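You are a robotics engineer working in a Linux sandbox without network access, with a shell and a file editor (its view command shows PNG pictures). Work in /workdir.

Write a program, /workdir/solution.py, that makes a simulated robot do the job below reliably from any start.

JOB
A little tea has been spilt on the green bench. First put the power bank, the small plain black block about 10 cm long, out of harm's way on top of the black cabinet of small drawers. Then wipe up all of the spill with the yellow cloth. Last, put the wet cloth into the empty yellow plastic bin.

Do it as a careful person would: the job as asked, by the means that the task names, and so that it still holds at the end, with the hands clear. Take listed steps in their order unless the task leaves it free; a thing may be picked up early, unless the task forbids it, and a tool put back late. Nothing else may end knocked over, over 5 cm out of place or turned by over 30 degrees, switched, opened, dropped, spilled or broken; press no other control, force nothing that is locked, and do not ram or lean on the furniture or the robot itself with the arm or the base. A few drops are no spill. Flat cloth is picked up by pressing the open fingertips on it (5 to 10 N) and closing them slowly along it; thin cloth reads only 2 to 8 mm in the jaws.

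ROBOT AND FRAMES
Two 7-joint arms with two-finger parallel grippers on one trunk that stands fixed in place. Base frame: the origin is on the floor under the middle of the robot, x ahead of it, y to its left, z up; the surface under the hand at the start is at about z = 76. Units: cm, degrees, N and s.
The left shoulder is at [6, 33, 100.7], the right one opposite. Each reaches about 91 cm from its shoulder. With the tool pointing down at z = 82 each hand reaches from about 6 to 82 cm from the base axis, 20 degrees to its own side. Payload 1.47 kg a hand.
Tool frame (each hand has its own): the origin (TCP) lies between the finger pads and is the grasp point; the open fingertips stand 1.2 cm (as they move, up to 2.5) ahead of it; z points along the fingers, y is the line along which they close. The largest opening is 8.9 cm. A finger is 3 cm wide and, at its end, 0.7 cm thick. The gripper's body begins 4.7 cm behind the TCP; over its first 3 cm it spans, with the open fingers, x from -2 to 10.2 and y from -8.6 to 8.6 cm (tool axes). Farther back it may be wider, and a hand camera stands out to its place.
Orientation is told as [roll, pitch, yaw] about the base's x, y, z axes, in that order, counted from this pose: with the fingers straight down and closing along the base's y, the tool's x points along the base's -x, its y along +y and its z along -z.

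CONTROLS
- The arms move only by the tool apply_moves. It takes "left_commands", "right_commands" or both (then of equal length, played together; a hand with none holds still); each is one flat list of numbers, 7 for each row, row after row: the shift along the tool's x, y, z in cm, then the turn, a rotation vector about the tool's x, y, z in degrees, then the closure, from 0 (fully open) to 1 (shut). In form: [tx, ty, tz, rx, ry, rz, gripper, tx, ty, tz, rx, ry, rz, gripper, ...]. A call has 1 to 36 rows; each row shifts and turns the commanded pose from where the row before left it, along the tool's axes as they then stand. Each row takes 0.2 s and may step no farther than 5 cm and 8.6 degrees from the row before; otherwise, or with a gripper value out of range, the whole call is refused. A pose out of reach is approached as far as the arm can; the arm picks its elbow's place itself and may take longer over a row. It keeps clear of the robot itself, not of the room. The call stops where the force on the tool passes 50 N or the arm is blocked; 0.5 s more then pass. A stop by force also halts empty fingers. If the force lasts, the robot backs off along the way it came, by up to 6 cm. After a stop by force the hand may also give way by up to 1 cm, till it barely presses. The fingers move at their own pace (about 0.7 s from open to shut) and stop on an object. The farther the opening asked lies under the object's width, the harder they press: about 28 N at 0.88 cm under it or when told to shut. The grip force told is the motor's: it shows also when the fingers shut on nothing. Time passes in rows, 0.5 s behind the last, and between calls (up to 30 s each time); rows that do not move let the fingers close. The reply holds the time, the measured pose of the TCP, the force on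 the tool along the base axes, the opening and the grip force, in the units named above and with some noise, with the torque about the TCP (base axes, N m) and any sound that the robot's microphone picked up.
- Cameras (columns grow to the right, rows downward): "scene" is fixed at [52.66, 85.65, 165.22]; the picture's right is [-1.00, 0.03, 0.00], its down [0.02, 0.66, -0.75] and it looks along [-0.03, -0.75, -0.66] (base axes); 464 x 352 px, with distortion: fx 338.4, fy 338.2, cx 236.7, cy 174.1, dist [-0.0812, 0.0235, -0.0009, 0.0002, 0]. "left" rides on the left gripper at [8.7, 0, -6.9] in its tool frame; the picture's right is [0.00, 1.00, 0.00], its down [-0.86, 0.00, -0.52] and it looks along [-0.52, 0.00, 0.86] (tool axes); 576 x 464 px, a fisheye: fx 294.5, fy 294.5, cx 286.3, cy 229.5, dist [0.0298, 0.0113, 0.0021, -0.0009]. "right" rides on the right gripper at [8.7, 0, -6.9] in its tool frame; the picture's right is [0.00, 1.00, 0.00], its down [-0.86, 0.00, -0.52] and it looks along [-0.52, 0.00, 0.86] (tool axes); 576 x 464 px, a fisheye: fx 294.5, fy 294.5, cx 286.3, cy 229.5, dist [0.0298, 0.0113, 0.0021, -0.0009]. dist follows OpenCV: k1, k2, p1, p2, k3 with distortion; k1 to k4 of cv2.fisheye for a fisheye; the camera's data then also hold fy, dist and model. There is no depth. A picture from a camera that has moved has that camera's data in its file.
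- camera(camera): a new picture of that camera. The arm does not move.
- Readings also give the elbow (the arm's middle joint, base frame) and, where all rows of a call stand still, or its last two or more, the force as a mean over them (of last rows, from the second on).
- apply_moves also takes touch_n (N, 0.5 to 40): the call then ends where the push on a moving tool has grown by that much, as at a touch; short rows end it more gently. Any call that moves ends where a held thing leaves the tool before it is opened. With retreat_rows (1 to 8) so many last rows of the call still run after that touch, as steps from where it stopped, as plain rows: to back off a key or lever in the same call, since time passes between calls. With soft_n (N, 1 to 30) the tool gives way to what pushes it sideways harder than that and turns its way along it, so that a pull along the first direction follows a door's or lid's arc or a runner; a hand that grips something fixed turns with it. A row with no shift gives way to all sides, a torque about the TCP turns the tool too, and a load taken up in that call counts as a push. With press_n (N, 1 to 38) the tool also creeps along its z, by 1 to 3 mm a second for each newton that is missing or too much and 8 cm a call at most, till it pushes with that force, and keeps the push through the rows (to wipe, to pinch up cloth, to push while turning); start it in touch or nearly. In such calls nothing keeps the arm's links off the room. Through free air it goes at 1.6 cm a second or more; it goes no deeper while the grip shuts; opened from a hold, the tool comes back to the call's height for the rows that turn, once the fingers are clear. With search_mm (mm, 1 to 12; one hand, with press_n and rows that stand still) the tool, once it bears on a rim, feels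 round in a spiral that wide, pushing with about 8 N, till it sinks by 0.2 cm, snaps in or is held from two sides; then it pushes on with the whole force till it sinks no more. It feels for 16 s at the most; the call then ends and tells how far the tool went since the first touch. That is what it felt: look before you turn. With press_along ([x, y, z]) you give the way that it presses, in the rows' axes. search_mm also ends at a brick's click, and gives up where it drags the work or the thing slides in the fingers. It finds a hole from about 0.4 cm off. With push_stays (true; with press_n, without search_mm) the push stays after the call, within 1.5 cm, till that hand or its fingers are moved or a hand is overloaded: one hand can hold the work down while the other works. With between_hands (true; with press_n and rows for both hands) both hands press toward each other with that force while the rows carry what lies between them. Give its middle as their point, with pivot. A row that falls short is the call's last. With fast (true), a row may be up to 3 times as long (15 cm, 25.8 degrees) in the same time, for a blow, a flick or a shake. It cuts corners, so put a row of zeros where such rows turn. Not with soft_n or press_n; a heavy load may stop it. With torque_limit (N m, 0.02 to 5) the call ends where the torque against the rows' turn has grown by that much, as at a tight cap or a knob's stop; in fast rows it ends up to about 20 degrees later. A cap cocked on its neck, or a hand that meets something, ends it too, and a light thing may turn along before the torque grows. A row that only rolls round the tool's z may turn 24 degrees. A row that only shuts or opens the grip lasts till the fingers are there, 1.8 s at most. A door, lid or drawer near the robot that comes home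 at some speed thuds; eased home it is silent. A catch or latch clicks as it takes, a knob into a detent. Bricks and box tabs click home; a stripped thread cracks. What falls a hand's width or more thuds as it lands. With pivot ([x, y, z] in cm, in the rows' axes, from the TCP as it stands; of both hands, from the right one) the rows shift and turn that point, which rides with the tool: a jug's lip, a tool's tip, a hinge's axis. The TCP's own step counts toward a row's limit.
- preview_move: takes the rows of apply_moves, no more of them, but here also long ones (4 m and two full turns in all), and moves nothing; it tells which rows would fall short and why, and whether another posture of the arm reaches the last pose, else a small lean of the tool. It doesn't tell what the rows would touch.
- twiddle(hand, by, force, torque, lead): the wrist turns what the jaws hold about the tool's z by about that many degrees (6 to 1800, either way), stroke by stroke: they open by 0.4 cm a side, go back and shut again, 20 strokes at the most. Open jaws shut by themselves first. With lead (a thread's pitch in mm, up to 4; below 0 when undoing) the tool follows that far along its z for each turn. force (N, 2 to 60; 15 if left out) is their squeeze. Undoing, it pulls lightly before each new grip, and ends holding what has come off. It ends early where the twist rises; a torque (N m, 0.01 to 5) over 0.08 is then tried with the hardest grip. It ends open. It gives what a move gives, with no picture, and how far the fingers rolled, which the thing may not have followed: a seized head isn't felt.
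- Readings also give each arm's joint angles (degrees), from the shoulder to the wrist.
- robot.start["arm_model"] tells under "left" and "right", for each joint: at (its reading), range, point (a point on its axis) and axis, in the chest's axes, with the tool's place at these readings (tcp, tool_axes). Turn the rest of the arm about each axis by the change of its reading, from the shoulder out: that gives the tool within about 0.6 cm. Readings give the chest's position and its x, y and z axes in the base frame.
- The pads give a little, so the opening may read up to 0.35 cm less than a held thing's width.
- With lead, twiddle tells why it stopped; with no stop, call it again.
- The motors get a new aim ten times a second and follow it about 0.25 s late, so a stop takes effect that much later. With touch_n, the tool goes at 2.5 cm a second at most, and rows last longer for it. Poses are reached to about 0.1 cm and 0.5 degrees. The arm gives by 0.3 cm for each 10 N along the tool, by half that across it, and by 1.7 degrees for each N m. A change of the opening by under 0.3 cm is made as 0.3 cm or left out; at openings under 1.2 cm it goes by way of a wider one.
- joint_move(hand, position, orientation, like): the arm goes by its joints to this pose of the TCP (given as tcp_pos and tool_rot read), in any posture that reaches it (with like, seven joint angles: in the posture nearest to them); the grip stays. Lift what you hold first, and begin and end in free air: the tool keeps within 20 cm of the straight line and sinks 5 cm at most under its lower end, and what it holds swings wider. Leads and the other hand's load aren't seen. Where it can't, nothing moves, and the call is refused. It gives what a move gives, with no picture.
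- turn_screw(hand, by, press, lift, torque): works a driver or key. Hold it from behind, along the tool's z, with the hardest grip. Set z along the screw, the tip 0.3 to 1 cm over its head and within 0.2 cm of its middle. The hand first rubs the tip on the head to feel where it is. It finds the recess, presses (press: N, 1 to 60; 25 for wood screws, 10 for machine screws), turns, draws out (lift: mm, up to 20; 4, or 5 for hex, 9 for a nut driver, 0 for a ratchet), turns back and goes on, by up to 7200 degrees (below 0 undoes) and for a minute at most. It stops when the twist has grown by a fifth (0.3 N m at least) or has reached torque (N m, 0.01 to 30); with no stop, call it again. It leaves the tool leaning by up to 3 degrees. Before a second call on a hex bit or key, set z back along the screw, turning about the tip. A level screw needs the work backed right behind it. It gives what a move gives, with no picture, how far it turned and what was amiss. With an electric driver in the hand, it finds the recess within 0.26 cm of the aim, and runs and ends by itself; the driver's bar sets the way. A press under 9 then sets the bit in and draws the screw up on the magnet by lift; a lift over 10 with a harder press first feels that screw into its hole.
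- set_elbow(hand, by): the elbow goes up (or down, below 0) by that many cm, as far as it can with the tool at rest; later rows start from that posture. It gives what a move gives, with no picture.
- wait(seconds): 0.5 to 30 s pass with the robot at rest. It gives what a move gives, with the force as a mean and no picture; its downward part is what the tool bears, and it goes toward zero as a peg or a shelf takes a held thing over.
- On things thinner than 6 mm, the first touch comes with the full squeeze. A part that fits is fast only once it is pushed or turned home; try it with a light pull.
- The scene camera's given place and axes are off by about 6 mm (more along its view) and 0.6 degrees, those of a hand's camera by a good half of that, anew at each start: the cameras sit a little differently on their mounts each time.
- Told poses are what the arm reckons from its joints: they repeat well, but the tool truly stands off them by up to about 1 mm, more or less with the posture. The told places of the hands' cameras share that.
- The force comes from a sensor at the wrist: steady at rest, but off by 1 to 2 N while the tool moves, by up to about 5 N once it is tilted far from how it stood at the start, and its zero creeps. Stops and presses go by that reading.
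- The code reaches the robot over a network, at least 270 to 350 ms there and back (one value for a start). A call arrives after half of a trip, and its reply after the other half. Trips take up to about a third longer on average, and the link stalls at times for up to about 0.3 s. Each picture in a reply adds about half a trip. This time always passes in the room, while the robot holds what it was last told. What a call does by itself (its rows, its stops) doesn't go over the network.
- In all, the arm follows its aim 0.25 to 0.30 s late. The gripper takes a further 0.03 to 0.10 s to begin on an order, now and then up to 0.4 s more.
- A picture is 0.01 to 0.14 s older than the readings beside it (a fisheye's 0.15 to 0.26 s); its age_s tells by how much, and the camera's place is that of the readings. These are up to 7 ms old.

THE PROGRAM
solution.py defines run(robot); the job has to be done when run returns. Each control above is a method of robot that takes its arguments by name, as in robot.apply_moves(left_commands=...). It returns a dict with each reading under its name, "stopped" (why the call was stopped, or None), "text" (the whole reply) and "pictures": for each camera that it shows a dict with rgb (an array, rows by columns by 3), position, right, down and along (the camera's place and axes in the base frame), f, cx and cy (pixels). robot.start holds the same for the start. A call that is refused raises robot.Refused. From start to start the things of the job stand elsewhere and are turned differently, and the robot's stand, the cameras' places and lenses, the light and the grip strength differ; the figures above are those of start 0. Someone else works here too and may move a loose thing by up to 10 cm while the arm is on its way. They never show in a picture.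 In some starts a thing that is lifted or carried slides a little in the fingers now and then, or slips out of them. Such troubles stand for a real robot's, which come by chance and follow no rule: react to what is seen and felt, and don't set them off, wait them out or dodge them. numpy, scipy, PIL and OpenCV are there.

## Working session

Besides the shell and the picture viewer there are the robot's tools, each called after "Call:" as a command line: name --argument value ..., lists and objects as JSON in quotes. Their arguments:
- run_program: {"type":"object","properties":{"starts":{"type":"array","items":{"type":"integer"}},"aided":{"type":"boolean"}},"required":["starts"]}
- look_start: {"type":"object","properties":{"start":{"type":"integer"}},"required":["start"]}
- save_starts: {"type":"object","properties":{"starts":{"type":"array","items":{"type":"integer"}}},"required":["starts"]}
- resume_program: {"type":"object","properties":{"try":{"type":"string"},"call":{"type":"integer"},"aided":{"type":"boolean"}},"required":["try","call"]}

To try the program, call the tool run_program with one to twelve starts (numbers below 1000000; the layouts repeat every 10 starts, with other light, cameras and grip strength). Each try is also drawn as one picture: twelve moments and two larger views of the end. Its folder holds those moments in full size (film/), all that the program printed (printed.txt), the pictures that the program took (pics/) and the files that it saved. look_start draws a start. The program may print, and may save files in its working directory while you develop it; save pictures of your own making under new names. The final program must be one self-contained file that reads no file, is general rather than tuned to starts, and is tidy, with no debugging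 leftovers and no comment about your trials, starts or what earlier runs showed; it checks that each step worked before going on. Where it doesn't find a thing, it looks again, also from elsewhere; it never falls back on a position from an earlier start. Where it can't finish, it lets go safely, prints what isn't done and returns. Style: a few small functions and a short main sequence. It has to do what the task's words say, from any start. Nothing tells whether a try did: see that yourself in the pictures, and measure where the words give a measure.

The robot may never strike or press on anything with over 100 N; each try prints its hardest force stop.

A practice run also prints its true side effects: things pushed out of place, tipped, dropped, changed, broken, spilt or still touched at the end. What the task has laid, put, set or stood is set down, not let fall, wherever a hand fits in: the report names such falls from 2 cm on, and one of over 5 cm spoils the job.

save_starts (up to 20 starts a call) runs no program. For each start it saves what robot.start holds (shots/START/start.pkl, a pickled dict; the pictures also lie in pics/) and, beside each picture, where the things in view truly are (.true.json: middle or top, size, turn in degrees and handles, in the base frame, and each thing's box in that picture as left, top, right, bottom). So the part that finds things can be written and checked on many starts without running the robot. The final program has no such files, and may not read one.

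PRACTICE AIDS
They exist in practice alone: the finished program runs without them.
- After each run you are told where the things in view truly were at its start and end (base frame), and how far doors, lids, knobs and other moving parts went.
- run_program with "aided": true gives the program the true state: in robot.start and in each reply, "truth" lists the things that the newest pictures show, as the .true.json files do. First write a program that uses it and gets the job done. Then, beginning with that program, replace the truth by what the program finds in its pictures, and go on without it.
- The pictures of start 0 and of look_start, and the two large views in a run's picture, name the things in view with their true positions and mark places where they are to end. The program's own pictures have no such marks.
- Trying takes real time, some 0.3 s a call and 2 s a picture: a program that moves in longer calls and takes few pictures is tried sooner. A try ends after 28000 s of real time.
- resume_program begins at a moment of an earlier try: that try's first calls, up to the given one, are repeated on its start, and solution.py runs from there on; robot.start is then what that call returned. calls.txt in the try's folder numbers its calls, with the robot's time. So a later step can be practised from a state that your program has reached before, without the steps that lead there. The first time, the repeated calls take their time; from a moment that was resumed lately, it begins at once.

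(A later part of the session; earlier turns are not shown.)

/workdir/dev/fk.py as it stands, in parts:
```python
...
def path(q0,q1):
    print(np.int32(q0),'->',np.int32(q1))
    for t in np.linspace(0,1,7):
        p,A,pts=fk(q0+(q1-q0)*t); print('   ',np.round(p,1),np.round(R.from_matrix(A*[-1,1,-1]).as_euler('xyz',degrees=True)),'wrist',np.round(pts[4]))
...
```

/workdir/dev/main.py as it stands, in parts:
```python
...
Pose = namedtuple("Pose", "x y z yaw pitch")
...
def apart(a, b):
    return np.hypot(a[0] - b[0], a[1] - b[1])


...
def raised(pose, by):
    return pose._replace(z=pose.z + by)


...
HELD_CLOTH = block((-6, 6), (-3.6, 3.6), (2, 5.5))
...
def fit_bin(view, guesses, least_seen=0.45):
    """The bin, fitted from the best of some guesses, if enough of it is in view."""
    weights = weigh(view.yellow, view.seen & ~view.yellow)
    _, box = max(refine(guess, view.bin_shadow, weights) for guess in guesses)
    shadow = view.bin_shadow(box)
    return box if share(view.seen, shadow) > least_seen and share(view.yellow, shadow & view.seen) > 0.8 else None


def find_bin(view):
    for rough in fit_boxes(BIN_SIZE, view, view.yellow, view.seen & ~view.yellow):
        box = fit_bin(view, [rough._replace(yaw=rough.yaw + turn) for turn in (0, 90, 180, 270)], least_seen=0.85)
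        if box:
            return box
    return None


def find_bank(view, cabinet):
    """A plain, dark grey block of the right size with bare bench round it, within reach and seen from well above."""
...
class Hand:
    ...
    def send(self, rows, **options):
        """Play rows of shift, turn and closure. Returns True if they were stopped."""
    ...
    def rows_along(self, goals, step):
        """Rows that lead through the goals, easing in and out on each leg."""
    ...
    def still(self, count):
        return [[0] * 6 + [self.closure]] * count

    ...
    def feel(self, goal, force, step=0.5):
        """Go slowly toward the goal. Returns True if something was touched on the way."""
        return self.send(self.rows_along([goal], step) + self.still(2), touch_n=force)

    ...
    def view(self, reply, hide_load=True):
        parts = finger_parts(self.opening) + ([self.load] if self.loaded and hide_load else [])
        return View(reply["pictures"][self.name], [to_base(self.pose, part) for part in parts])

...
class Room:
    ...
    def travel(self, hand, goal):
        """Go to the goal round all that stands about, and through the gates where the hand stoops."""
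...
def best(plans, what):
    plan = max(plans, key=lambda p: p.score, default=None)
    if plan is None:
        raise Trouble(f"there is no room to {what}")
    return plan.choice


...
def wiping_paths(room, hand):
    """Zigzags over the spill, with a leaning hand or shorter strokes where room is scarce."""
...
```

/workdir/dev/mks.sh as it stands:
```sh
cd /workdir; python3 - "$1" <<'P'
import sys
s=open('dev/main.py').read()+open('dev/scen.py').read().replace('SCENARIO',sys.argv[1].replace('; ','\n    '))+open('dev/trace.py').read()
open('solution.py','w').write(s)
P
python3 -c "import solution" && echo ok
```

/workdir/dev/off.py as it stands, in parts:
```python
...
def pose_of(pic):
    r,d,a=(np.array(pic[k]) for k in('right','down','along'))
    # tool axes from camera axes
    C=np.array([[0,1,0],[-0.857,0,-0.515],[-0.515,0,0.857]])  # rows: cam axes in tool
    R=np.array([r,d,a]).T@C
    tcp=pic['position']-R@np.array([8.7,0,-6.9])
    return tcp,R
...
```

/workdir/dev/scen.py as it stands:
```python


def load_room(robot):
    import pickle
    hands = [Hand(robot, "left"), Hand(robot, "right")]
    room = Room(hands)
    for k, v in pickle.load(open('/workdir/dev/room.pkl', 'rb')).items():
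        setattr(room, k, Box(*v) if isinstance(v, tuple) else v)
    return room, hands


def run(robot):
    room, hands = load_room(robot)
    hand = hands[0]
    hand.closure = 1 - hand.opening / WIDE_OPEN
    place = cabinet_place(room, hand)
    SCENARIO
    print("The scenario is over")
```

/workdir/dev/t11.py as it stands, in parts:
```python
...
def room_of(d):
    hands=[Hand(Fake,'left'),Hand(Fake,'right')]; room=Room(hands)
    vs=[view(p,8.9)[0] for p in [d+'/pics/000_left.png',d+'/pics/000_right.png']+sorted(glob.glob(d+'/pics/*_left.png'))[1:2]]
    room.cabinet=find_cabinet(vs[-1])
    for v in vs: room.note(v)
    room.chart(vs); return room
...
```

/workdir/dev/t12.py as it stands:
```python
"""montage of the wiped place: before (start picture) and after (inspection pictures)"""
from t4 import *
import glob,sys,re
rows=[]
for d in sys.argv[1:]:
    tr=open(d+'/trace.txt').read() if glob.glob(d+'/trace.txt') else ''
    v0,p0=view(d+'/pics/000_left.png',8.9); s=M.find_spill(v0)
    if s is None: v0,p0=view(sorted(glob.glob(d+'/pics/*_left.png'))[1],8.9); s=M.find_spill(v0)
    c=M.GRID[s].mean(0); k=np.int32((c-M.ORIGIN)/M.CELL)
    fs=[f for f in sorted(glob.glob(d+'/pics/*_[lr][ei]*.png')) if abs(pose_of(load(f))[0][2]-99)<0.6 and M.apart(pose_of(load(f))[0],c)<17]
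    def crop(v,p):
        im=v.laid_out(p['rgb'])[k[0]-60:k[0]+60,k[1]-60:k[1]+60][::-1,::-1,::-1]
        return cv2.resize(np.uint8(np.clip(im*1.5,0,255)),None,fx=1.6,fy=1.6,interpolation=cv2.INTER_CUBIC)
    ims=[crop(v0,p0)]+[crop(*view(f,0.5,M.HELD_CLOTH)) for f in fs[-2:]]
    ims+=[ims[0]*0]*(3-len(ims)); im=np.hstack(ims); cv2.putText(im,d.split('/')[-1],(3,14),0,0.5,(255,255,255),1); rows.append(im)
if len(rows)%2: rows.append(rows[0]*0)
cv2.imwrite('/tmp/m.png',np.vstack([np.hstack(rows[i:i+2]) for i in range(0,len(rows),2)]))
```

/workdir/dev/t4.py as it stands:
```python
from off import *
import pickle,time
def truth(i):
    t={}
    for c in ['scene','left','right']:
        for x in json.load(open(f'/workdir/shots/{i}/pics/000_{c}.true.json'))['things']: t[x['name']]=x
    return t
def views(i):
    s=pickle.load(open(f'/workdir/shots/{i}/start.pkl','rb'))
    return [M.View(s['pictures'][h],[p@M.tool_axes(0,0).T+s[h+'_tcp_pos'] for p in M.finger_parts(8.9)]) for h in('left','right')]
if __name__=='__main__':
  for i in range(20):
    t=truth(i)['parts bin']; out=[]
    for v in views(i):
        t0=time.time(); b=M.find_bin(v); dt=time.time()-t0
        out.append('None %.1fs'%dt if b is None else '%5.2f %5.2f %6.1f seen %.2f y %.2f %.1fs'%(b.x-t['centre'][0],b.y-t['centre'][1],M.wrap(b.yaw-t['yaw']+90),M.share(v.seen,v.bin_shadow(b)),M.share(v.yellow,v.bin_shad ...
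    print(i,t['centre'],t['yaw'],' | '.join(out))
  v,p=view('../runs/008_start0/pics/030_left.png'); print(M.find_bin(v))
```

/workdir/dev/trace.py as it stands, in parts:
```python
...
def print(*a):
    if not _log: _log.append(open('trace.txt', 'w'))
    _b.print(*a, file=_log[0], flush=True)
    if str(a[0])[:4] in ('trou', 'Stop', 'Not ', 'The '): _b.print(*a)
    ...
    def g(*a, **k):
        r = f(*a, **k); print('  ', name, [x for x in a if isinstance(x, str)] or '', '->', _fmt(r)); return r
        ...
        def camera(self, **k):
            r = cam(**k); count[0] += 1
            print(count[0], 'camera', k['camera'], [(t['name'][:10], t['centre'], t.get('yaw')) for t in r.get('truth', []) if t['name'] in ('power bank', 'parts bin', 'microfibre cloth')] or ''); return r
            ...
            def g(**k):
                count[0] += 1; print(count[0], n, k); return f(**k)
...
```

Call:
run_program --starts '[63,54,55,57,58]'

```text
start 63: the program ran to its end; ended at 248 s after 95 calls; force stops 0; side effects: none; picture: runs/032_start63/film.png
truly, at the start (base frame, cm): power bank middle [72.0, 15.5, 77.1], turned 7.0 degrees; parts cabinet top top [83.5, -7.0, 106.0], turned -90.0 degrees; microfibre cloth middle [34.4, -7.3, 76.3], its own corners [[28.5, -1.0, 76.5], [28.4, -12.6, 76.5], [39.9, -13.5, 76.3], [40.1, -1.8, 76.3]], 100% lying open; parts bin middle [53.5, -19.6, 82.2], turned -151.0 degrees
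truly, at the end (base frame, cm): power bank middle [83.4, -1.8, 107.1], turned -16.0 degrees; parts cabinet top top [83.5, -7.0, 106.0], turned -90.0 degrees; microfibre cloth middle [54.2, -20.1, 77.5], its own corners [[51.7, -15.0, 76.7], [48.8, -18.0, 76.7], [55.6, -25.7, 76.7], [58.6, -21.4, 76.7]], 50% lying open; parts bin middle [53.5, -19.6, 82.3], turned -151.0 degrees; tea bottle cap middle [43.3, 55.7, 93.3], turned -162.0 degrees; used blue glove middle [36.7, 42.0, 81.3]; tea bottle middle [43.3, 55.7, 85.0], turned -162.0 degrees; teal scrap pail middle [36.4, 42.4, 81.3], turned -90.0 degrees; phone middle [30.6, 54.8, 76.4], turned -102.0 degrees
truly, parts that move: top left parts cabinet drawer slides from 0 (shut) to 125 (open) mm: 0 at the start, 0 to 0 on the way, 0 at the end; top second parts cabinet drawer slides from 0 (shut) to 125 (open) mm: 0 at the start, 0 to 0 on the way, 0 at the end; second left parts cabinet drawer slides from 0 (shut) to 125 (open) mm: 0 at the start, 0 to 0 on the way, 0 at the end; third left parts cabinet drawer slides from 0 (shut) to 125 (open) mm: 0 at the start, 0 to 0 on the way, 0 at the end; bottom left parts cabinet drawer slides from 0 (shut) to 125 (open) mm: 0 at the start, 0 to 0 on the way, 0 at the end; third second parts cabinet drawer slides from 0 (shut) to 125 (open) mm: 0 at the start, 0 to 0 on the way, 0 at the end; second second parts cabinet drawer slides from 0 (shut) to 125 (open) mm: 0 at the start, 0 to 0 on the way, 0 at the end; bottom second parts cabinet drawer slides from 0 (shut) to 125 (open) mm: 0 at the start, 0 to 0 on the way, 0 at the end
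The job is done.

start 54: the program ran to its end; ended at 279 s after 107 calls; force stops 0; side effects: none; picture: runs/032_start54/film.png
truly, at the start (base frame, cm): power bank middle [54.6, 20.0, 77.1], turned 42.0 degrees; parts cabinet top top [83.5, -7.0, 106.0], turned -90.0 degrees; microfibre cloth middle [34.4, -7.3, 76.3], its own corners [[28.5, -1.0, 76.5], [28.4, -12.6, 76.5], [39.9, -13.5, 76.3], [40.1, -1.8, 76.3]], 100% lying open; parts bin middle [59.5, -18.1, 82.2], turned -12.0 degrees
truly, at the end (base frame, cm): power bank middle [83.1, -2.2, 107.1], turned -16.0 degrees; parts cabinet top top [83.5, -7.0, 106.0], turned -90.0 degrees; microfibre cloth middle [59.6, -16.8, 77.8], its own corners [[58.5, -11.6, 76.7], [55.2, -21.2, 76.7], [58.5, -22.0, 76.8], [62.3, -11.5, 76.7]], 39% lying open; parts bin middle [59.4, -18.1, 82.3], turned -12.0 degrees; tea bottle cap middle [43.3, 55.7, 93.3], turned -162.0 degrees; used blue glove middle [36.7, 42.0, 81.3]; tea bottle middle [43.3, 55.7, 85.0], turned -162.0 degrees; teal scrap pail middle [36.4, 42.4, 81.3], turned -90.0 degrees; phone middle [30.6, 54.8, 76.4], turned -102.0 degrees
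truly, parts that move: top left parts cabinet drawer slides from 0 (shut) to 125 (open) mm: 0 at the start, 0 to 0 on the way, 0 at the end; top second parts cabinet drawer slides from 0 (shut) to 125 (open) mm: 0 at the start, 0 to 0 on the way, 0 at the end; second left parts cabinet drawer slides from 0 (shut) to 125 (open) mm: 0 at the start, 0 to 0 on the way, 0 at the end; third left parts cabinet drawer slides from 0 (shut) to 125 (open) mm: 0 at the start, 0 to 0 on the way, 0 at the end; bottom left parts cabinet drawer slides from 0 (shut) to 125 (open) mm: 0 at the start, 0 to 0 on the way, 0 at the end; third second parts cabinet drawer slides from 0 (shut) to 125 (open) mm: 0 at the start, 0 to 0 on the way, 0 at the end; second second parts cabinet drawer slides from 0 (shut) to 125 (open) mm: 0 at the start, 0 to 0 on the way, 0 at the end; bottom second parts cabinet drawer slides from 0 (shut) to 125 (open) mm: 0 at the start, 0 to 0 on the way, 0 at the end
trouble: the power bank is not between the fingers
The job is done.

start 55: the program ran to its end; ended at 251 s after 96 calls; force stops 0; side effects: none; picture: runs/032_start55/film.png
truly, at the start (base frame, cm): power bank middle [43.7, 31.8, 77.1], turned 5.0 degrees; parts cabinet top top [88.5, 3.0, 106.0], turned -90.0 degrees; microfibre cloth middle [39.4, 2.7, 76.3], its own corners [[33.5, 9.0, 76.5], [33.4, -2.6, 76.5], [44.9, -3.5, 76.3], [45.1, 8.2, 76.3]], 100% lying open; parts bin middle [64.1, -10.3, 82.2], turned -85.0 degrees
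truly, at the end (base frame, cm): power bank middle [88.7, 13.9, 107.1], turned -13.0 degrees; parts cabinet top top [88.5, 3.0, 106.0], turned -90.0 degrees; microfibre cloth middle [62.3, -10.6, 77.4], its own corners [[67.7, -6.7, 76.7], [57.5, -8.6, 76.6], [56.2, -13.1, 76.7], [65.9, -15.8, 76.7]], 56% lying open; parts bin middle [64.1, -10.3, 82.3], turned -85.0 degrees; tea bottle cap middle [48.3, 65.7, 93.3], turned -162.0 degrees; used blue glove middle [41.7, 52.0, 81.3]; teal scrap pail middle [41.4, 52.4, 81.3], turned -90.0 degrees; tea bottle middle [48.3, 65.7, 85.0], turned -162.0 degrees
truly, parts that move: top left parts cabinet drawer slides from 0 (shut) to 125 (open) mm: 0 at the start, 0 to 0 on the way, 0 at the end; top second parts cabinet drawer slides from 0 (shut) to 125 (open) mm: 0 at the start, 0 to 0 on the way, 0 at the end; second left parts cabinet drawer slides from 0 (shut) to 125 (open) mm: 0 at the start, 0 to 0 on the way, 0 at the end; third left parts cabinet drawer slides from 0 (shut) to 125 (open) mm: 0 at the start, 0 to 0 on the way, 0 at the end; bottom left parts cabinet drawer slides from 0 (shut) to 125 (open) mm: 0 at the start, 0 to 0 on the way, 0 at the end; third second parts cabinet drawer slides from 0 (shut) to 125 (open) mm: 0 at the start, 0 to 0 on the way, 0 at the end; bottom second parts cabinet drawer slides from 0 (shut) to 125 (open) mm: 0 at the start, 0 to 0 on the way, 0 at the end; second second parts cabinet drawer slides from 0 (shut) to 125 (open) mm: 0 at the start, 0 to 0 on the way, 0 at the end
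The job is done.

start 57: the program ran to its end; ended at 267 s after 102 calls; force stops 0; side effects: none; picture: runs/032_start57/film.png
truly, at the start (base frame, cm): power bank middle [57.2, 9.9, 77.1], turned -154.0 degrees; parts cabinet top top [88.5, -7.0, 106.0], turned -90.0 degrees; microfibre cloth middle [39.4, -7.3, 76.3], its own corners [[33.5, -1.0, 76.5], [33.4, -12.6, 76.5], [44.9, -13.5, 76.3], [45.1, -1.8, 76.3]], 100% lying open; parts bin middle [59.5, -18.4, 82.2], turned 80.0 degrees
truly, at the end (base frame, cm): power bank middle [87.2, 4.7, 107.1], turned 165.0 degrees; parts cabinet top top [88.5, -7.0, 106.0], turned -90.0 degrees; microfibre cloth middle [60.7, -18.8, 77.6], its own corners [[55.9, -14.1, 76.7], [54.7, -21.0, 76.8], [65.4, -22.8, 76.7], [65.4, -17.0, 76.7]], 52% lying open; parts bin middle [59.5, -18.4, 82.3], turned 80.0 degrees; used blue glove middle [41.7, 42.0, 81.3]; teal scrap pail middle [41.4, 42.4, 81.3], turned -90.0 degrees
truly, parts that move: top left parts cabinet drawer slides from 0 (shut) to 125 (open) mm: 0 at the start, 0 to 0 on the way, 0 at the end; third left parts cabinet drawer slides from 0 (shut) to 125 (open) mm: 0 at the start, 0 to 0 on the way, 0 at the end; second left parts cabinet drawer slides from 0 (shut) to 125 (open) mm: 0 at the start, 0 to 0 on the way, 0 at the end; bottom left parts cabinet drawer slides from 0 (shut) to 125 (open) mm: 0 at the start, 0 to 0 on the way, 0 at the end; third second parts cabinet drawer slides from 0 (shut) to 125 (open) mm: 0 at the start, 0 to 0 on the way, 0 at the end; second second parts cabinet drawer slides from 0 (shut) to 125 (open) mm: 0 at the start, 0 to 0 on the way, 0 at the end; bottom second parts cabinet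 drawer slides from 0 (shut) to 125 (open) mm: 0 at the start, 0 to 0 on the way, 0 at the end; top second parts cabinet drawer slides from 0 (shut) to 125 (open) mm: 0 at the start, 0 to 0 on the way, 0 at the end
trouble: the power bank is not between the fingers
The job is done.

start 58: the program ran to its end; ended at 340 s after 137 calls; force stops 0; side effects: none; picture: runs/032_start58/film.png
truly, at the start (base frame, cm): power bank middle [68.6, 24.6, 77.1], turned -30.0 degrees; parts cabinet top top [83.5, -2.0, 106.0], turned -90.0 degrees; microfibre cloth middle [34.4, -2.3, 76.3], its own corners [[28.5, 4.0, 76.5], [28.4, -7.6, 76.5], [39.9, -8.5, 76.3], [40.1, 3.2, 76.3]], 100% lying open; parts bin middle [60.4, -14.5, 82.2], turned -1.0 degrees
truly, at the end (base frame, cm): power bank middle [83.5, -1.6, 107.1], turned -15.0 degrees; parts cabinet top top [83.5, -2.0, 106.0], turned -90.0 degrees; microfibre cloth middle [60.0, -15.6, 77.2], its own corners [[55.4, -10.3, 76.8], [57.6, -20.1, 76.7], [63.0, -22.0, 76.7], [65.3, -11.2, 76.7]], 66% lying open; parts bin middle [60.4, -14.5, 82.3], turned -1.0 degrees; used blue glove middle [36.7, 47.0, 81.3]; teal scrap pail middle [36.4, 47.4, 81.3], turned -90.0 degrees; earphone cord middle [36.1, 36.2, 76.1]
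truly, parts that move: top left parts cabinet drawer slides from 0 (shut) to 125 (open) mm: 0 at the start, 0 to 0 on the way, 0 at the end; top second parts cabinet drawer slides from 0 (shut) to 125 (open) mm: 0 at the start, 0 to 0 on the way, 0 at the end; second left parts cabinet drawer slides from 0 (shut) to 125 (open) mm: 0 at the start, 0 to 0 on the way, 0 at the end; second second parts cabinet drawer slides from 0 (shut) to 125 (open) mm: 0 at the start, 0 to 0 on the way, 0 at the end; top third parts cabinet drawer slides from 0 (shut) to 125 (open) mm: 0 at the start, 0 to 0 on the way, 0 at the end; third left parts cabinet drawer slides from 0 (shut) to 125 (open) mm: 0 at the start, 0 to 0 on the way, 0 at the end; bottom left parts cabinet drawer slides from 0 (shut) to 125 (open) mm: 0 at the start, 0 to 0 on the way, 0 at the end; third second parts cabinet drawer slides from 0 (shut) to 125 (open) mm: 0 at the start, 0 to 0 on the way, 0 at the end
trouble: the left hand has lost its load
trouble: the fingers did not close on the power bank
trouble: the left hand has lost its load
The job is done.
```

```bash
cd /workdir/dev && python3 t12.py ../runs/032_start* && cp /tmp/m.png /tmp/spill032.png; sed -n 1,90p ../runs/032_start58/calls.txt | awk '{printf "%s:%s:%s ", $1,$2,substr($4,1,1)}'; ls ../runs/032_start58/pics | grep png | tr '\n' ' '
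```

```text
1:4.6:a 2:12.7:a 3:13.0:c 4:17.6:a 5:20.1:a 6:20.4:c 7:25.0:a 8:25.3:c 9:27.1:a 10:28.8:a 11:31.8:a 12:32.1:c 13:35.4:a 14:37.1:a 15:39.2:a 16:41.4:a 17:43.7:a 18:46.0:a 19:49.6:a 20:49.9:c 21:54.5:a 22:54.8:c 23:56.7:a 24:58.4:a 25:61.4:a 26:61.7:c 27:65.0:a 28:67.0:a 29:70.1:a 30:74.5:a 31:76.2:a 32:79.8:a 33:80.2:c 34:84.6:a 35:84.9:c 36:86.7:a 37:88.3:a 38:91.2:a 39:91.6:c 40:94.7:a 41:96.4:a 42:98.4:a 43:100.6:a 44:103.0:a 45:105.4:a 46:108.9:a 47:109.2:c 48:113.6:a 49:113.9:c 50:115.7:a 51:117.3:a 52:120.2:a 53:120.5:c 54:123.8:a 55:125.5:a 56:128.1:a 57:130.3:a 58:132.0:a 59:134.2:a 60:137.2:a 61:138.9:a 62:142.4:a 63:144.1:a 64:147.7:a 65:148.0:c 66:151.0:a 67:154.5:j 68:157.1:j 69:157.4:c 70:159.3:a 71:160.9:a 72:163.9:a 73:164.2:c 74:167.3:a 75:168.9:a 76:171.0:a 77:173.7:j 78:177.8:a 79:181.3:a 80:184.4:a 81:186.0:a 82:187.6:a 83:188.0:c 84:190.4:a 85:196.3:a 86:201.0:a 87:201.3:c 88:206.8:a 89:207.1:c 90:209.7:a 000_left.png 000_right.png 000_scene.png 004_left.png 008_left.png 010_left.png 016_left.png 027_left.png 029_left.png 035_left.png 045_left.png 047_left.png 053_left.png 064_left.png 066_left.png 071_left.png 087_left.png 092_left.png 096_left.png 109_left.png 114_right.png 116_right.png 121_right.png 158_right.png 160_right.png 162_right.png 171_right.png 
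```

View /tmp/spill032.png

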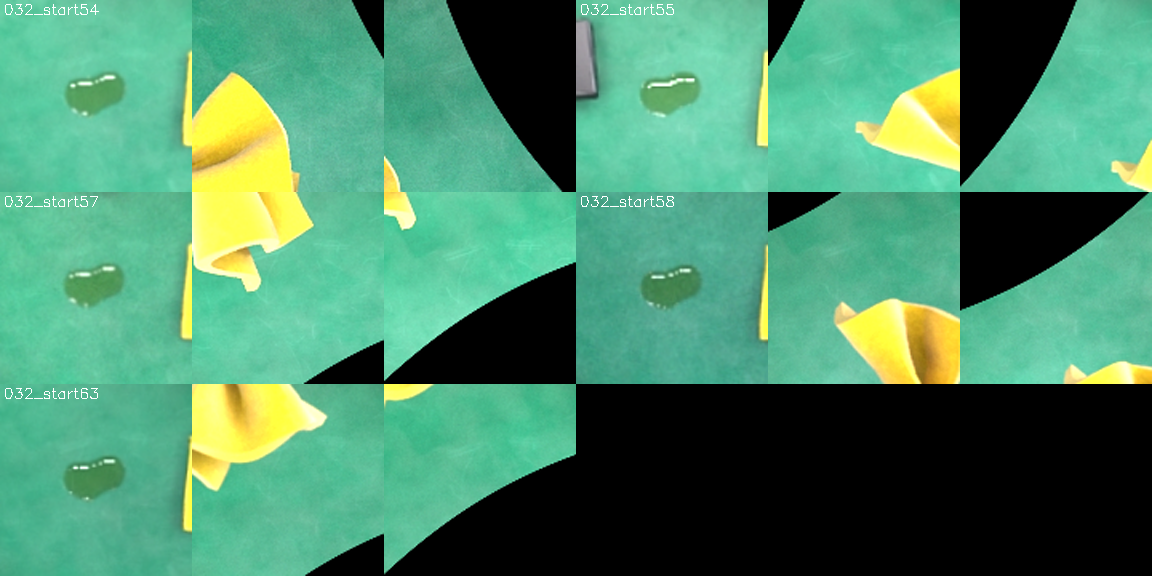

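View /workdir/runs/032_start58/film.png

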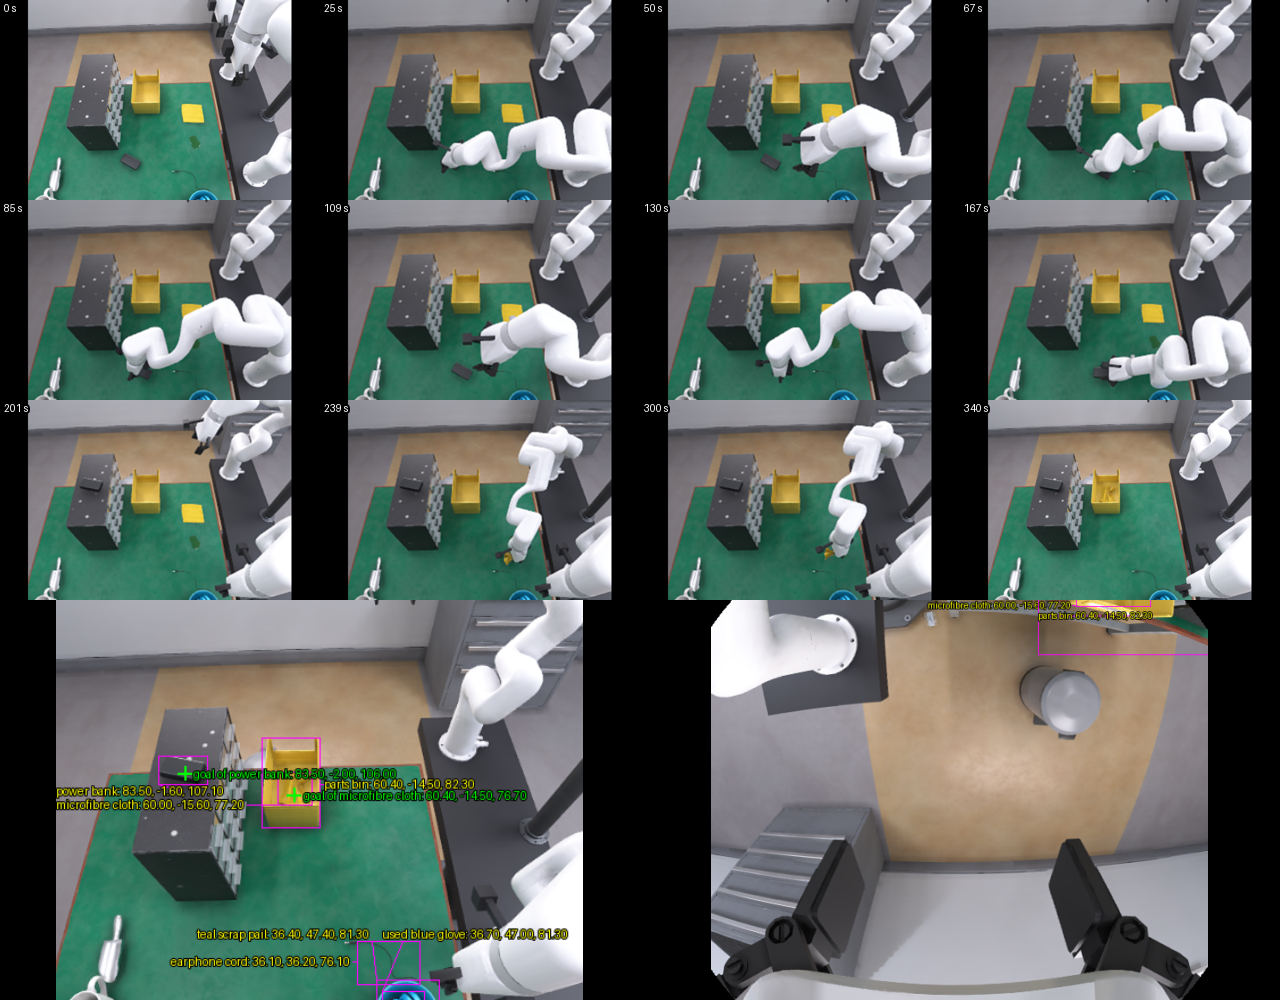

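Call:
run_program --starts '[59,60,61,62,66]'

```text
start 59: the program ran to its end; ended at 273 s after 106 calls; force stops 0; side effects: none; picture: runs/033_start59/film.png
truly, at the start (base frame, cm): power bank middle [51.4, 12.2, 77.1], turned 136.0 degrees; parts cabinet top top [83.5, 3.0, 106.0], turned -90.0 degrees; microfibre cloth middle [34.4, 2.7, 76.3], its own corners [[28.5, 9.0, 76.5], [28.4, -2.6, 76.5], [39.9, -3.5, 76.3], [40.1, 8.2, 76.3]], 100% lying open; parts bin middle [59.7, -4.6, 82.2], turned 92.0 degrees
truly, at the end (base frame, cm): power bank middle [83.8, 3.8, 107.1], turned 166.0 degrees; parts cabinet top top [83.5, 3.0, 106.0], turned -90.0 degrees; microfibre cloth middle [58.2, -4.1, 77.5], its own corners [[52.5, -6.1, 76.7], [63.7, -7.6, 76.8], [63.5, -2.6, 76.7], [52.4, -2.9, 76.7]], 53% lying open; parts bin middle [59.7, -4.6, 82.3], turned 92.0 degrees; teal scrap pail middle [36.4, 52.4, 81.3], turned -90.0 degrees; earphone cord middle [36.1, 41.2, 76.1]
truly, parts that move: top left parts cabinet drawer slides from 0 (shut) to 125 (open) mm: 0 at the start, 0 to 0 on the way, 0 at the end; top second parts cabinet drawer slides from 0 (shut) to 125 (open) mm: 0 at the start, 0 to 0 on the way, 0 at the end; second left parts cabinet drawer slides from 0 (shut) to 125 (open) mm: 0 at the start, 0 to 0 on the way, 0 at the end; top third parts cabinet drawer slides from 0 (shut) to 125 (open) mm: 0 at the start, 0 to 0 on the way, 0 at the end; second second parts cabinet drawer slides from 0 (shut) to 125 (open) mm: 0 at the start, 0 to 0 on the way, 0 at the end; third left parts cabinet drawer slides from 0 (shut) to 125 (open) mm: 0 at the start, 0 to 0 on the way, 0 at the end; third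 second parts cabinet drawer slides from 0 (shut) to 125 (open) mm: 0 at the start, 0 to 0 on the way, 0 at the end; bottom left parts cabinet drawer slides from 0 (shut) to 125 (open) mm: 0 at the start, 0 to 0 on the way, 0 at the end
trouble: the left hand has lost its load
The job is done.

start 60: the program ran to its end; ended at 245 s after 92 calls; force stops 0; side effects: none; picture: runs/033_start60/film.png
truly, at the start (base frame, cm): power bank middle [53.7, 35.0, 77.1], turned 107.0 degrees; parts cabinet top top [83.5, 3.0, 106.0], turned -90.0 degrees; microfibre cloth middle [34.4, 2.7, 76.3], its own corners [[28.5, 9.0, 76.5], [28.4, -2.6, 76.5], [39.9, -3.5, 76.3], [40.1, 8.2, 76.3]], 100% lying open; parts bin middle [60.7, -2.5, 82.2], turned 38.0 degrees
truly, at the end (base frame, cm): power bank middle [83.4, 3.1, 107.1], turned 166.0 degrees; parts cabinet top top [83.5, 3.0, 106.0], turned -90.0 degrees; microfibre cloth middle [60.6, -3.7, 77.3], its own corners [[56.1, 0.6, 76.7], [62.5, -8.5, 76.7], [66.4, -6.2, 76.7], [61.2, 3.0, 76.7]], 63% lying open; parts bin middle [60.7, -2.5, 82.3], turned 38.0 degrees; used blue glove middle [36.7, 52.0, 81.3]; teal scrap pail middle [36.4, 52.4, 81.3], turned -90.0 degrees; tea bottle middle [43.3, 65.7, 85.0], turned -162.0 degrees; earphone cord middle [36.1, 41.2, 76.1]
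truly, parts that move: top left parts cabinet drawer slides from 0 (shut) to 125 (open) mm: 0 at the start, 0 to 0 on the way, 0 at the end; top second parts cabinet drawer slides from 0 (shut) to 125 (open) mm: 0 at the start, 0 to 0 on the way, 0 at the end; second left parts cabinet drawer slides from 0 (shut) to 125 (open) mm: 0 at the start, 0 to 0 on the way, 0 at the end; top third parts cabinet drawer slides from 0 (shut) to 125 (open) mm: 0 at the start, 0 to 0 on the way, 0 at the end; second second parts cabinet drawer slides from 0 (shut) to 125 (open) mm: 0 at the start, 0 to 0 on the way, 0 at the end; third left parts cabinet drawer slides from 0 (shut) to 125 (open) mm: 0 at the start, 0 to 0 on the way, 0 at the end; bottom left parts cabinet drawer slides from 0 (shut) to 125 (open) mm: 0 at the start, 0 to 0 on the way, 0 at the end; bottom second parts cabinet drawer slides from 0 (shut) to 125 (open) mm: 0 at the start, 0 to 0 on the way, 0 at the end
The job is done.

start 61: the program ran to its end; ended at 244 s after 92 calls; force stops 0; side effects: none; picture: runs/033_start61/film.png
truly, at the start (base frame, cm): power bank middle [48.5, 15.8, 77.1], turned -71.0 degrees; parts cabinet top top [83.5, -2.0, 106.0], turned -90.0 degrees; microfibre cloth middle [34.4, -2.3, 76.3], its own corners [[28.5, 4.0, 76.5], [28.4, -7.6, 76.5], [39.9, -8.5, 76.3], [40.1, 3.2, 76.3]], 100% lying open; parts bin middle [59.2, -15.8, 82.2], turned 170.0 degrees
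truly, at the end (base frame, cm): power bank middle [82.8, -1.7, 107.1], turned -15.0 degrees; parts cabinet top top [83.5, -2.0, 106.0], turned -90.0 degrees; microfibre cloth middle [59.4, -16.8, 77.3], its own corners [[60.1, -22.8, 76.7], [64.9, -12.6, 76.7], [56.3, -11.0, 76.8], [56.9, -22.0, 76.7]], 58% lying open; parts bin middle [59.2, -15.8, 82.3], turned 170.0 degrees; tea bottle cap middle [43.3, 60.7, 93.3], turned -162.0 degrees; used blue glove middle [36.7, 47.0, 81.3]; teal scrap pail middle [36.4, 47.4, 81.3], turned -90.0 degrees; tea bottle middle [43.3, 60.7, 85.0], turned -162.0 degrees
truly, parts that move: top left parts cabinet drawer slides from 0 (shut) to 125 (open) mm: 0 at the start, 0 to 0 on the way, 0 at the end; top second parts cabinet drawer slides from 0 (shut) to 125 (open) mm: 0 at the start, 0 to 0 on the way, 0 at the end; second left parts cabinet drawer slides from 0 (shut) to 125 (open) mm: 0 at the start, 0 to 0 on the way, 0 at the end; second second parts cabinet drawer slides from 0 (shut) to 125 (open) mm: 0 at the start, 0 to 0 on the way, 0 at the end; top third parts cabinet drawer slides from 0 (shut) to 125 (open) mm: 0 at the start, 0 to 0 on the way, 0 at the end; third left parts cabinet drawer slides from 0 (shut) to 125 (open) mm: 0 at the start, 0 to 0 on the way, 0 at the end; bottom left parts cabinet drawer slides from 0 (shut) to 125 (open) mm: 0 at the start, 0 to 0 on the way, 0 at the end; third second parts cabinet drawer slides from 0 (shut) to 125 (open) mm: 0 at the start, 0 to 0 on the way, 0 at the end
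The job is done.

start 62: the program ran to its end; ended at 368 s after 147 calls; force stops 0; side effects: none; picture: runs/033_start62/film.png
truly, at the start (base frame, cm): power bank middle [48.2, 19.0, 77.1], turned -92.0 degrees; parts cabinet top top [83.5, -2.0, 106.0], turned -90.0 degrees; microfibre cloth middle [34.4, -2.3, 76.3], its own corners [[28.5, 4.0, 76.5], [28.4, -7.6, 76.5], [39.9, -8.5, 76.3], [40.1, 3.2, 76.3]], 100% lying open; parts bin middle [56.9, -16.6, 82.2], turned 1.0 degrees
truly, at the end (base frame, cm): power bank middle [83.2, -1.3, 107.1], turned -15.0 degrees; parts cabinet top top [83.5, -2.0, 106.0], turned -90.0 degrees; microfibre cloth middle [56.8, -15.5, 77.8], its own corners [[53.5, -10.3, 76.7], [53.7, -20.5, 76.6], [61.6, -19.3, 76.7], [59.4, -11.0, 76.6]], 48% lying open; parts bin middle [56.9, -16.6, 82.3], turned 1.0 degrees; used blue glove middle [36.7, 47.0, 81.3]; teal scrap pail middle [36.4, 47.4, 81.3], turned -90.0 degrees
truly, parts that move: top left parts cabinet drawer slides from 0 (shut) to 125 (open) mm: 0 at the start, 0 to 0 on the way, 0 at the end; top second parts cabinet drawer slides from 0 (shut) to 125 (open) mm: 0 at the start, 0 to 0 on the way, 0 at the end; second left parts cabinet drawer slides from 0 (shut) to 125 (open) mm: 0 at the start, 0 to 0 on the way, 0 at the end; second second parts cabinet drawer slides from 0 (shut) to 125 (open) mm: 0 at the start, 0 to 0 on the way, 0 at the end; top third parts cabinet drawer slides from 0 (shut) to 125 (open) mm: 0 at the start, 0 to 0 on the way, 0 at the end; third left parts cabinet drawer slides from 0 (shut) to 125 (open) mm: 0 at the start, 0 to 0 on the way, 0 at the end; bottom left parts cabinet drawer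 slides from 0 (shut) to 125 (open) mm: 0 at the start, 0 to 0 on the way, 0 at the end; third second parts cabinet drawer slides from 0 (shut) to 125 (open) mm: 0 at the start, 0 to 0 on the way, 0 at the end
trouble: the left hand has lost its load
trouble: the left hand has lost its load
trouble: the left hand has lost its load
The job is done.

start 66: the program ran to its end; ended at 321 s after 128 calls; force stops 0; side effects: none; picture: runs/033_start66/film.png
truly, at the start (base frame, cm): power bank middle [54.8, 26.4, 77.1], turned 41.0 degrees; parts cabinet top top [83.5, -7.0, 106.0], turned -90.0 degrees; microfibre cloth middle [34.4, -7.3, 76.3], its own corners [[28.5, -1.0, 76.5], [28.4, -12.6, 76.5], [39.9, -13.5, 76.3], [40.1, -1.8, 76.3]], 100% lying open; parts bin middle [55.3, 1.8, 82.2], turned -153.0 degrees
truly, at the end (base frame, cm): power bank middle [83.4, -2.4, 107.1], turned -16.0 degrees; parts cabinet top top [83.5, -7.0, 106.0], turned -90.0 degrees; microfibre cloth middle [53.5, -1.5, 77.5], its own corners [[49.0, 1.9, 76.7], [52.5, -7.4, 76.8], [59.7, -1.6, 76.7], [50.7, 2.9, 76.7]], 52% lying open; parts bin middle [54.1, -1.9, 82.3], turned -135.0 degrees; tea bottle cap middle [43.3, 55.7, 93.3], turned -162.0 degrees; tea bottle middle [43.3, 55.7, 85.0], turned -162.0 degrees; used blue glove middle [36.7, 42.0, 81.3]; teal scrap pail middle [36.4, 42.4, 81.3], turned -90.0 degrees; earphone middle [29.3, 41.2, 76.7], turned -85.0 degrees; phone middle [30.6, 54.8, 76.4], turned -102.0 degrees
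truly, parts that move: top left parts cabinet drawer slides from 0 (shut) to 125 (open) mm: 0 at the start, 0 to 0 on the way, 0 at the end; top second parts cabinet drawer slides from 0 (shut) to 125 (open) mm: 0 at the start, 0 to 0 on the way, 0 at the end; second left parts cabinet drawer slides from 0 (shut) to 125 (open) mm: 0 at the start, 0 to 0 on the way, 0 at the end; third left parts cabinet drawer slides from 0 (shut) to 125 (open) mm: 0 at the start, 0 to 0 on the way, 0 at the end; bottom left parts cabinet drawer slides from 0 (shut) to 125 (open) mm: 0 at the start, 0 to 0 on the way, 0 at the end; third second parts cabinet drawer slides from 0 (shut) to 125 (open) mm: 0 at the start, 0 to 0 on the way, 0 at the end; bottom second parts cabinet drawer slides from 0 (shut) to 125 (open) mm: 0 at the start, 0 to 0 on the way, 0 at the end; second second parts cabinet drawer slides from 0 (shut) to 125 (open) mm: 0 at the start, 0 to 0 on the way, 0 at the end
trouble: the power bank is not between the fingers
trouble: the left hand has lost its load
The job is done.
```

View /workdir/runs/033_start66/film.png

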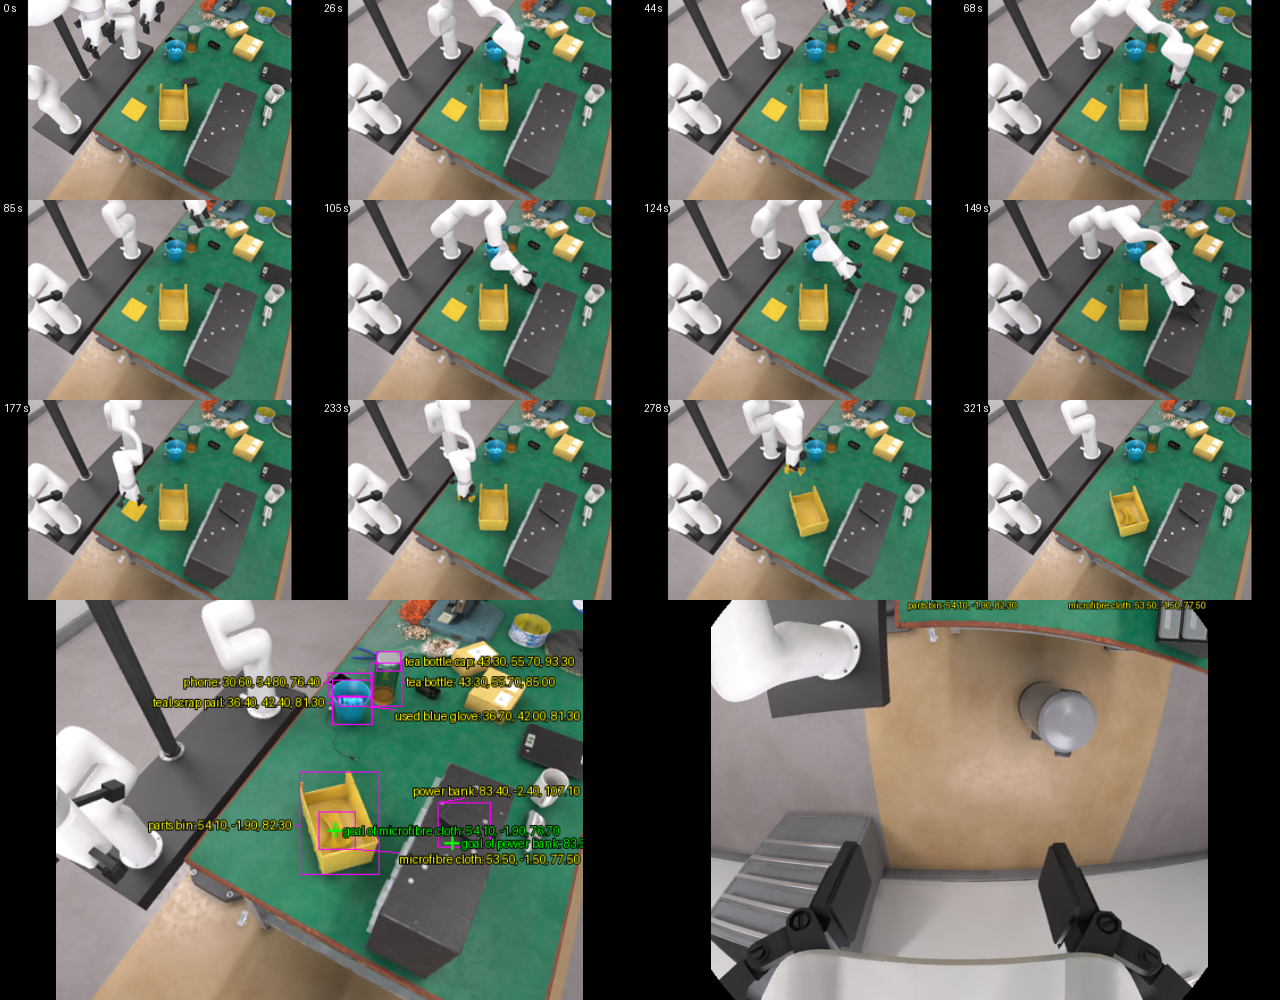

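```bash
cd /workdir/dev; cmp main.py ../solution.py && echo same; python3 t12.py ../runs/033_start* && cp /tmp/m.png /tmp/spill033.png; awk '{printf "%s:%s:%s ", $1,$2,substr($4,1,1)}' ../runs/033_start66/calls.txt; echo; cat > t22.py <<'EOF'
from t11 import *
d=sys.argv[1]
room=room_of(d)
for p in sorted(glob.glob(d+'/pics/*_left.png')):
    v,pic=view(p,7.8); tcp,R=pose_of(pic)
    b=find_bin(v) or fit_bin(v,[room.bin],0.3); k=find_bank(v,room.cabinet)
    print(p[-12:],np.round(tcp,1),'bin',None if b is None else np.round(b[:3],1),'bank',None if k is None else np.round(k[:3],1))
EOF
python3 t22.py ../runs/033_start66
```

```text
same
1:4.7:a 2:12.8:a 3:13.1:c 4:18.6:a 5:21.2:a 6:21.5:c 7:26.1:a 8:26.4:c 9:28.9:a 10:30.7:a 11:33.3:a 12:33.7:c 13:38.8:a 14:40.5:a 15:44.0:a 16:44.4:c 17:48.9:a 18:49.3:c 19:51.8:a 20:53.5:a 21:56.6:a 22:57.0:c 23:60.4:a 24:62.1:a 25:64.6:a 26:67.8:a 27:69.5:a 28:71.7:a 29:74.8:a 30:76.5:a 31:80.0:a 32:81.7:a 33:85.5:a 34:85.8:c 35:88.6:a 36:89.7:j 37:92.1:j 38:92.5:c 39:94.5:a 40:96.2:a 41:99.3:a 42:99.7:c 43:103.2:a 44:104.9:a 45:107.0:a 46:108.7:j 47:110.5:a 48:112.8:a 49:115.1:j 50:117.0:a 51:117.4:c 52:120.2:a 53:121.3:j 54:123.7:j 55:124.1:c 56:126.1:a 57:127.8:a 58:130.8:a 59:131.1:c 60:134.7:a 61:136.4:a 62:138.5:a 63:141.2:j 64:145.3:a 65:149.0:a 66:151.7:a 67:153.3:a 68:155.1:a 69:155.4:c 70:158.1:a 71:161.4:a 72:161.8:c 73:165.1:a 74:165.4:c 75:168.4:a 76:168.8:c 77:174.3:a 78:174.6:c 79:177.3:a 80:179.0:a 81:182.2:a 82:182.6:c 83:184.6:a 84:196.3:a 85:198.8:a 86:207.5:a 87:210.7:a 88:212.2:a 89:216.1:a 90:217.4:a 91:221.3:a 92:222.6:a 93:226.5:a 94:227.8:a 95:231.7:a 96:233.0:a 97:236.9:a 98:238.2:a 99:242.2:a 100:245.9:a 101:247.2:a 102:251.3:a 103:252.6:a 104:256.5:a 105:257.9:a 106:261.8:a 107:263.1:a 108:267.0:a 109:268.3:a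 110:272.2:a 111:274.5:a 112:277.9:a 113:278.2:c 114:280.4:a 115:280.7:c 116:286.7:a 117:287.0:c 118:289.2:a 119:289.6:c 120:291.6:a 121:300.1:a 122:303.6:a 123:307.1:a 124:310.0:a 125:313.1:a 126:314.7:a 127:315.0:c 128:320.4:a 
000_left.png [ 36.5  14.1 121.9] bin [ 55.7   1.8 116.8] bank [54.9 27.1 41.8]
004_left.png [ 49.9  18.1 118. ] bin [ 55.3   1.1 117.8] bank [ 54.5  26.1 219.5]
008_left.png [ 53.8  34.1 118. ] bin [ 55.    1.  117.4] bank [ 54.6  25.9 220.3]
011_left.png [54.4 25.9 86.9] bin None bank [ 55.   26.2 221.1]
016_left.png [54.9 26.3 79.8] bin None bank [53.3 33.7 44.2]
022_left.png [ 53.8  34.3 118. ] bin [ 54.9   1.1 117.8] bank [ 53.2  33.2 221.1]
024_left.png [53.  33.4 87. ] bin None bank [ 53.6  33.6 219.5]
030_left.png [53.5 33.6 79.1] bin None bank [53.2 33.2 39.5]
047_left.png [ 53.9  34.2 118. ] bin [ 55.    1.1 117.4] bank [ 69.9  27.6 175.3]
052_left.png [69.3 27.7 86.8] bin None bank [ 69.4  27.7 175.3]
057_left.png [68.8 27.8 78.7] bin None bank [ 69.5  27.7 176.1]
069_left.png [ 53.8  34.1 117.9] bin [ 55.    1.  117.4] bank [ 70.4  27.1 173.7]
074_left.png [69.7 27.3 86.8] bin None bank [ 69.9  27.2 173.7]
079_left.png [69.3 27.4 78.9] bin None bank [ 70.   27.2 172.9]
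091_left.png [ 79.6  -1.3 113.3] bin None bank None
095_left.png [ 51.8   0.2 118. ] bin [ 55.1   1.5 117.4] bank None
097_left.png [ 49.8  18.  117.9] bin [ 55.4   1.2 117.8] bank None
100_left.png [ 35.9  14.1 118.1] bin [ 55.7   1.1 118.4] bank None
102_left.png [34.4 -7.8 85.6] bin None bank None
107_left.png [33.9 -6.6 77.6] bin None bank None
145_left.png [39.5 10.9 99. ] bin None bank None
147_left.png [47.  10.7 99. ] bin [ 54.1  -1.4 135.3] bank None
149_left.png [55.6  1.2 99.1] bin [ 53.6  -2.2 135. ] bank None
151_left.png [53.6 -2.  99. ] bin [ 53.8  -2.2 134.7] bank None
160_left.png [53.7 -2.  99.1] bin [ 53.8  -2.1 134.4] bank None
```

View /tmp/spill033.png

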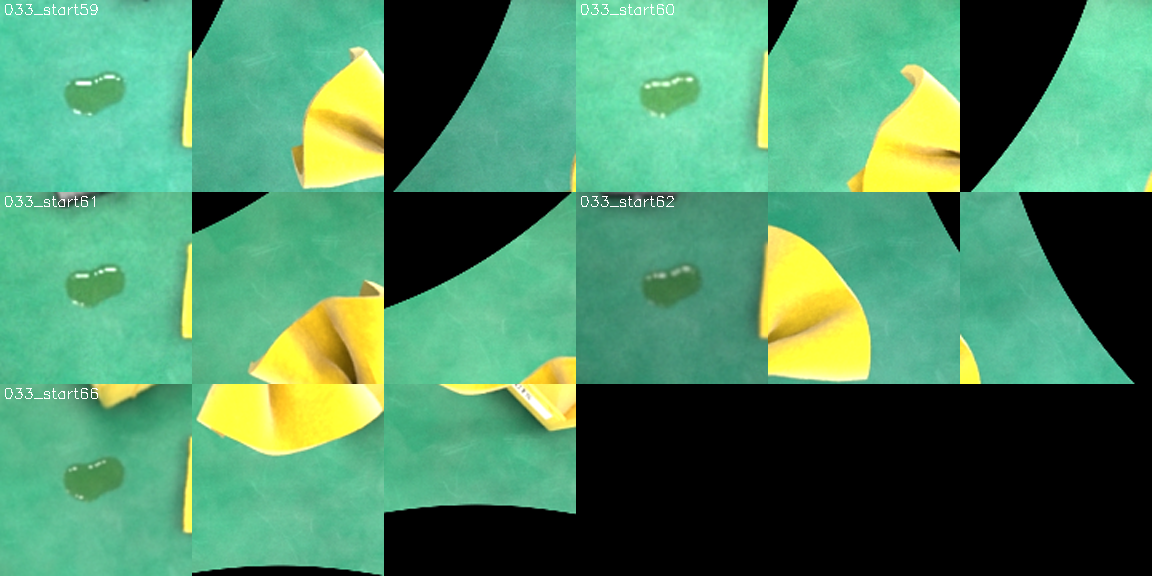

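```bash
cd /workdir/dev && cp main.py main_v7.py && cat > mkroom2.py <<'EOF'
from t11 import *
r=room_of('../runs/033_start66'); r.bin=find_bin(view('../runs/033_start66/pics/100_left.png',8.9)[0])
d={k:(tuple(v) if isinstance(v,Box) else v) for k,v in vars(r).items() if k!='hands'}
pickle.dump(d,open('/workdir/dev/room.pkl','wb'))
EOF
python3 mkroom2.py && cat > /tmp/sc.txt <<'EOF'
hand.closure = 1.0; hand.load, hand.taken_at = HELD_CLOTH, hand.pose; path = best(wiping_paths(room, hand), "wipe"); room.travel(hand, raised(path[0], 4)); hand.feel(raised(path[0], -1.5), force=3, step=0.4); hand.send(hand.still(3), press_n=6); fine = [Pose(*(np.add(a, np.subtract(b, a) * t))) for a, b in zip(path, path[1:] + path[-2:-4:-1]) for t in ((0.33, 0.66, 1) if apart(a, b) > 5 and b.x > 36 else (1,))] + [Pose(*np.add(path[-1], np.subtract(path[-2], path[-1]) * t)) for t in (0.33, 0.66, 1)]; [(hand.send(hand.rows_along([g._replace(z=hand.pose.z)], step=1.0), press_n=6), robot.camera(camera="scene"), robot.camera(camera="left")) for g in fine]
EOF
sh mks.sh "$(cat /tmp/sc.txt)"
```

```text
ok
```

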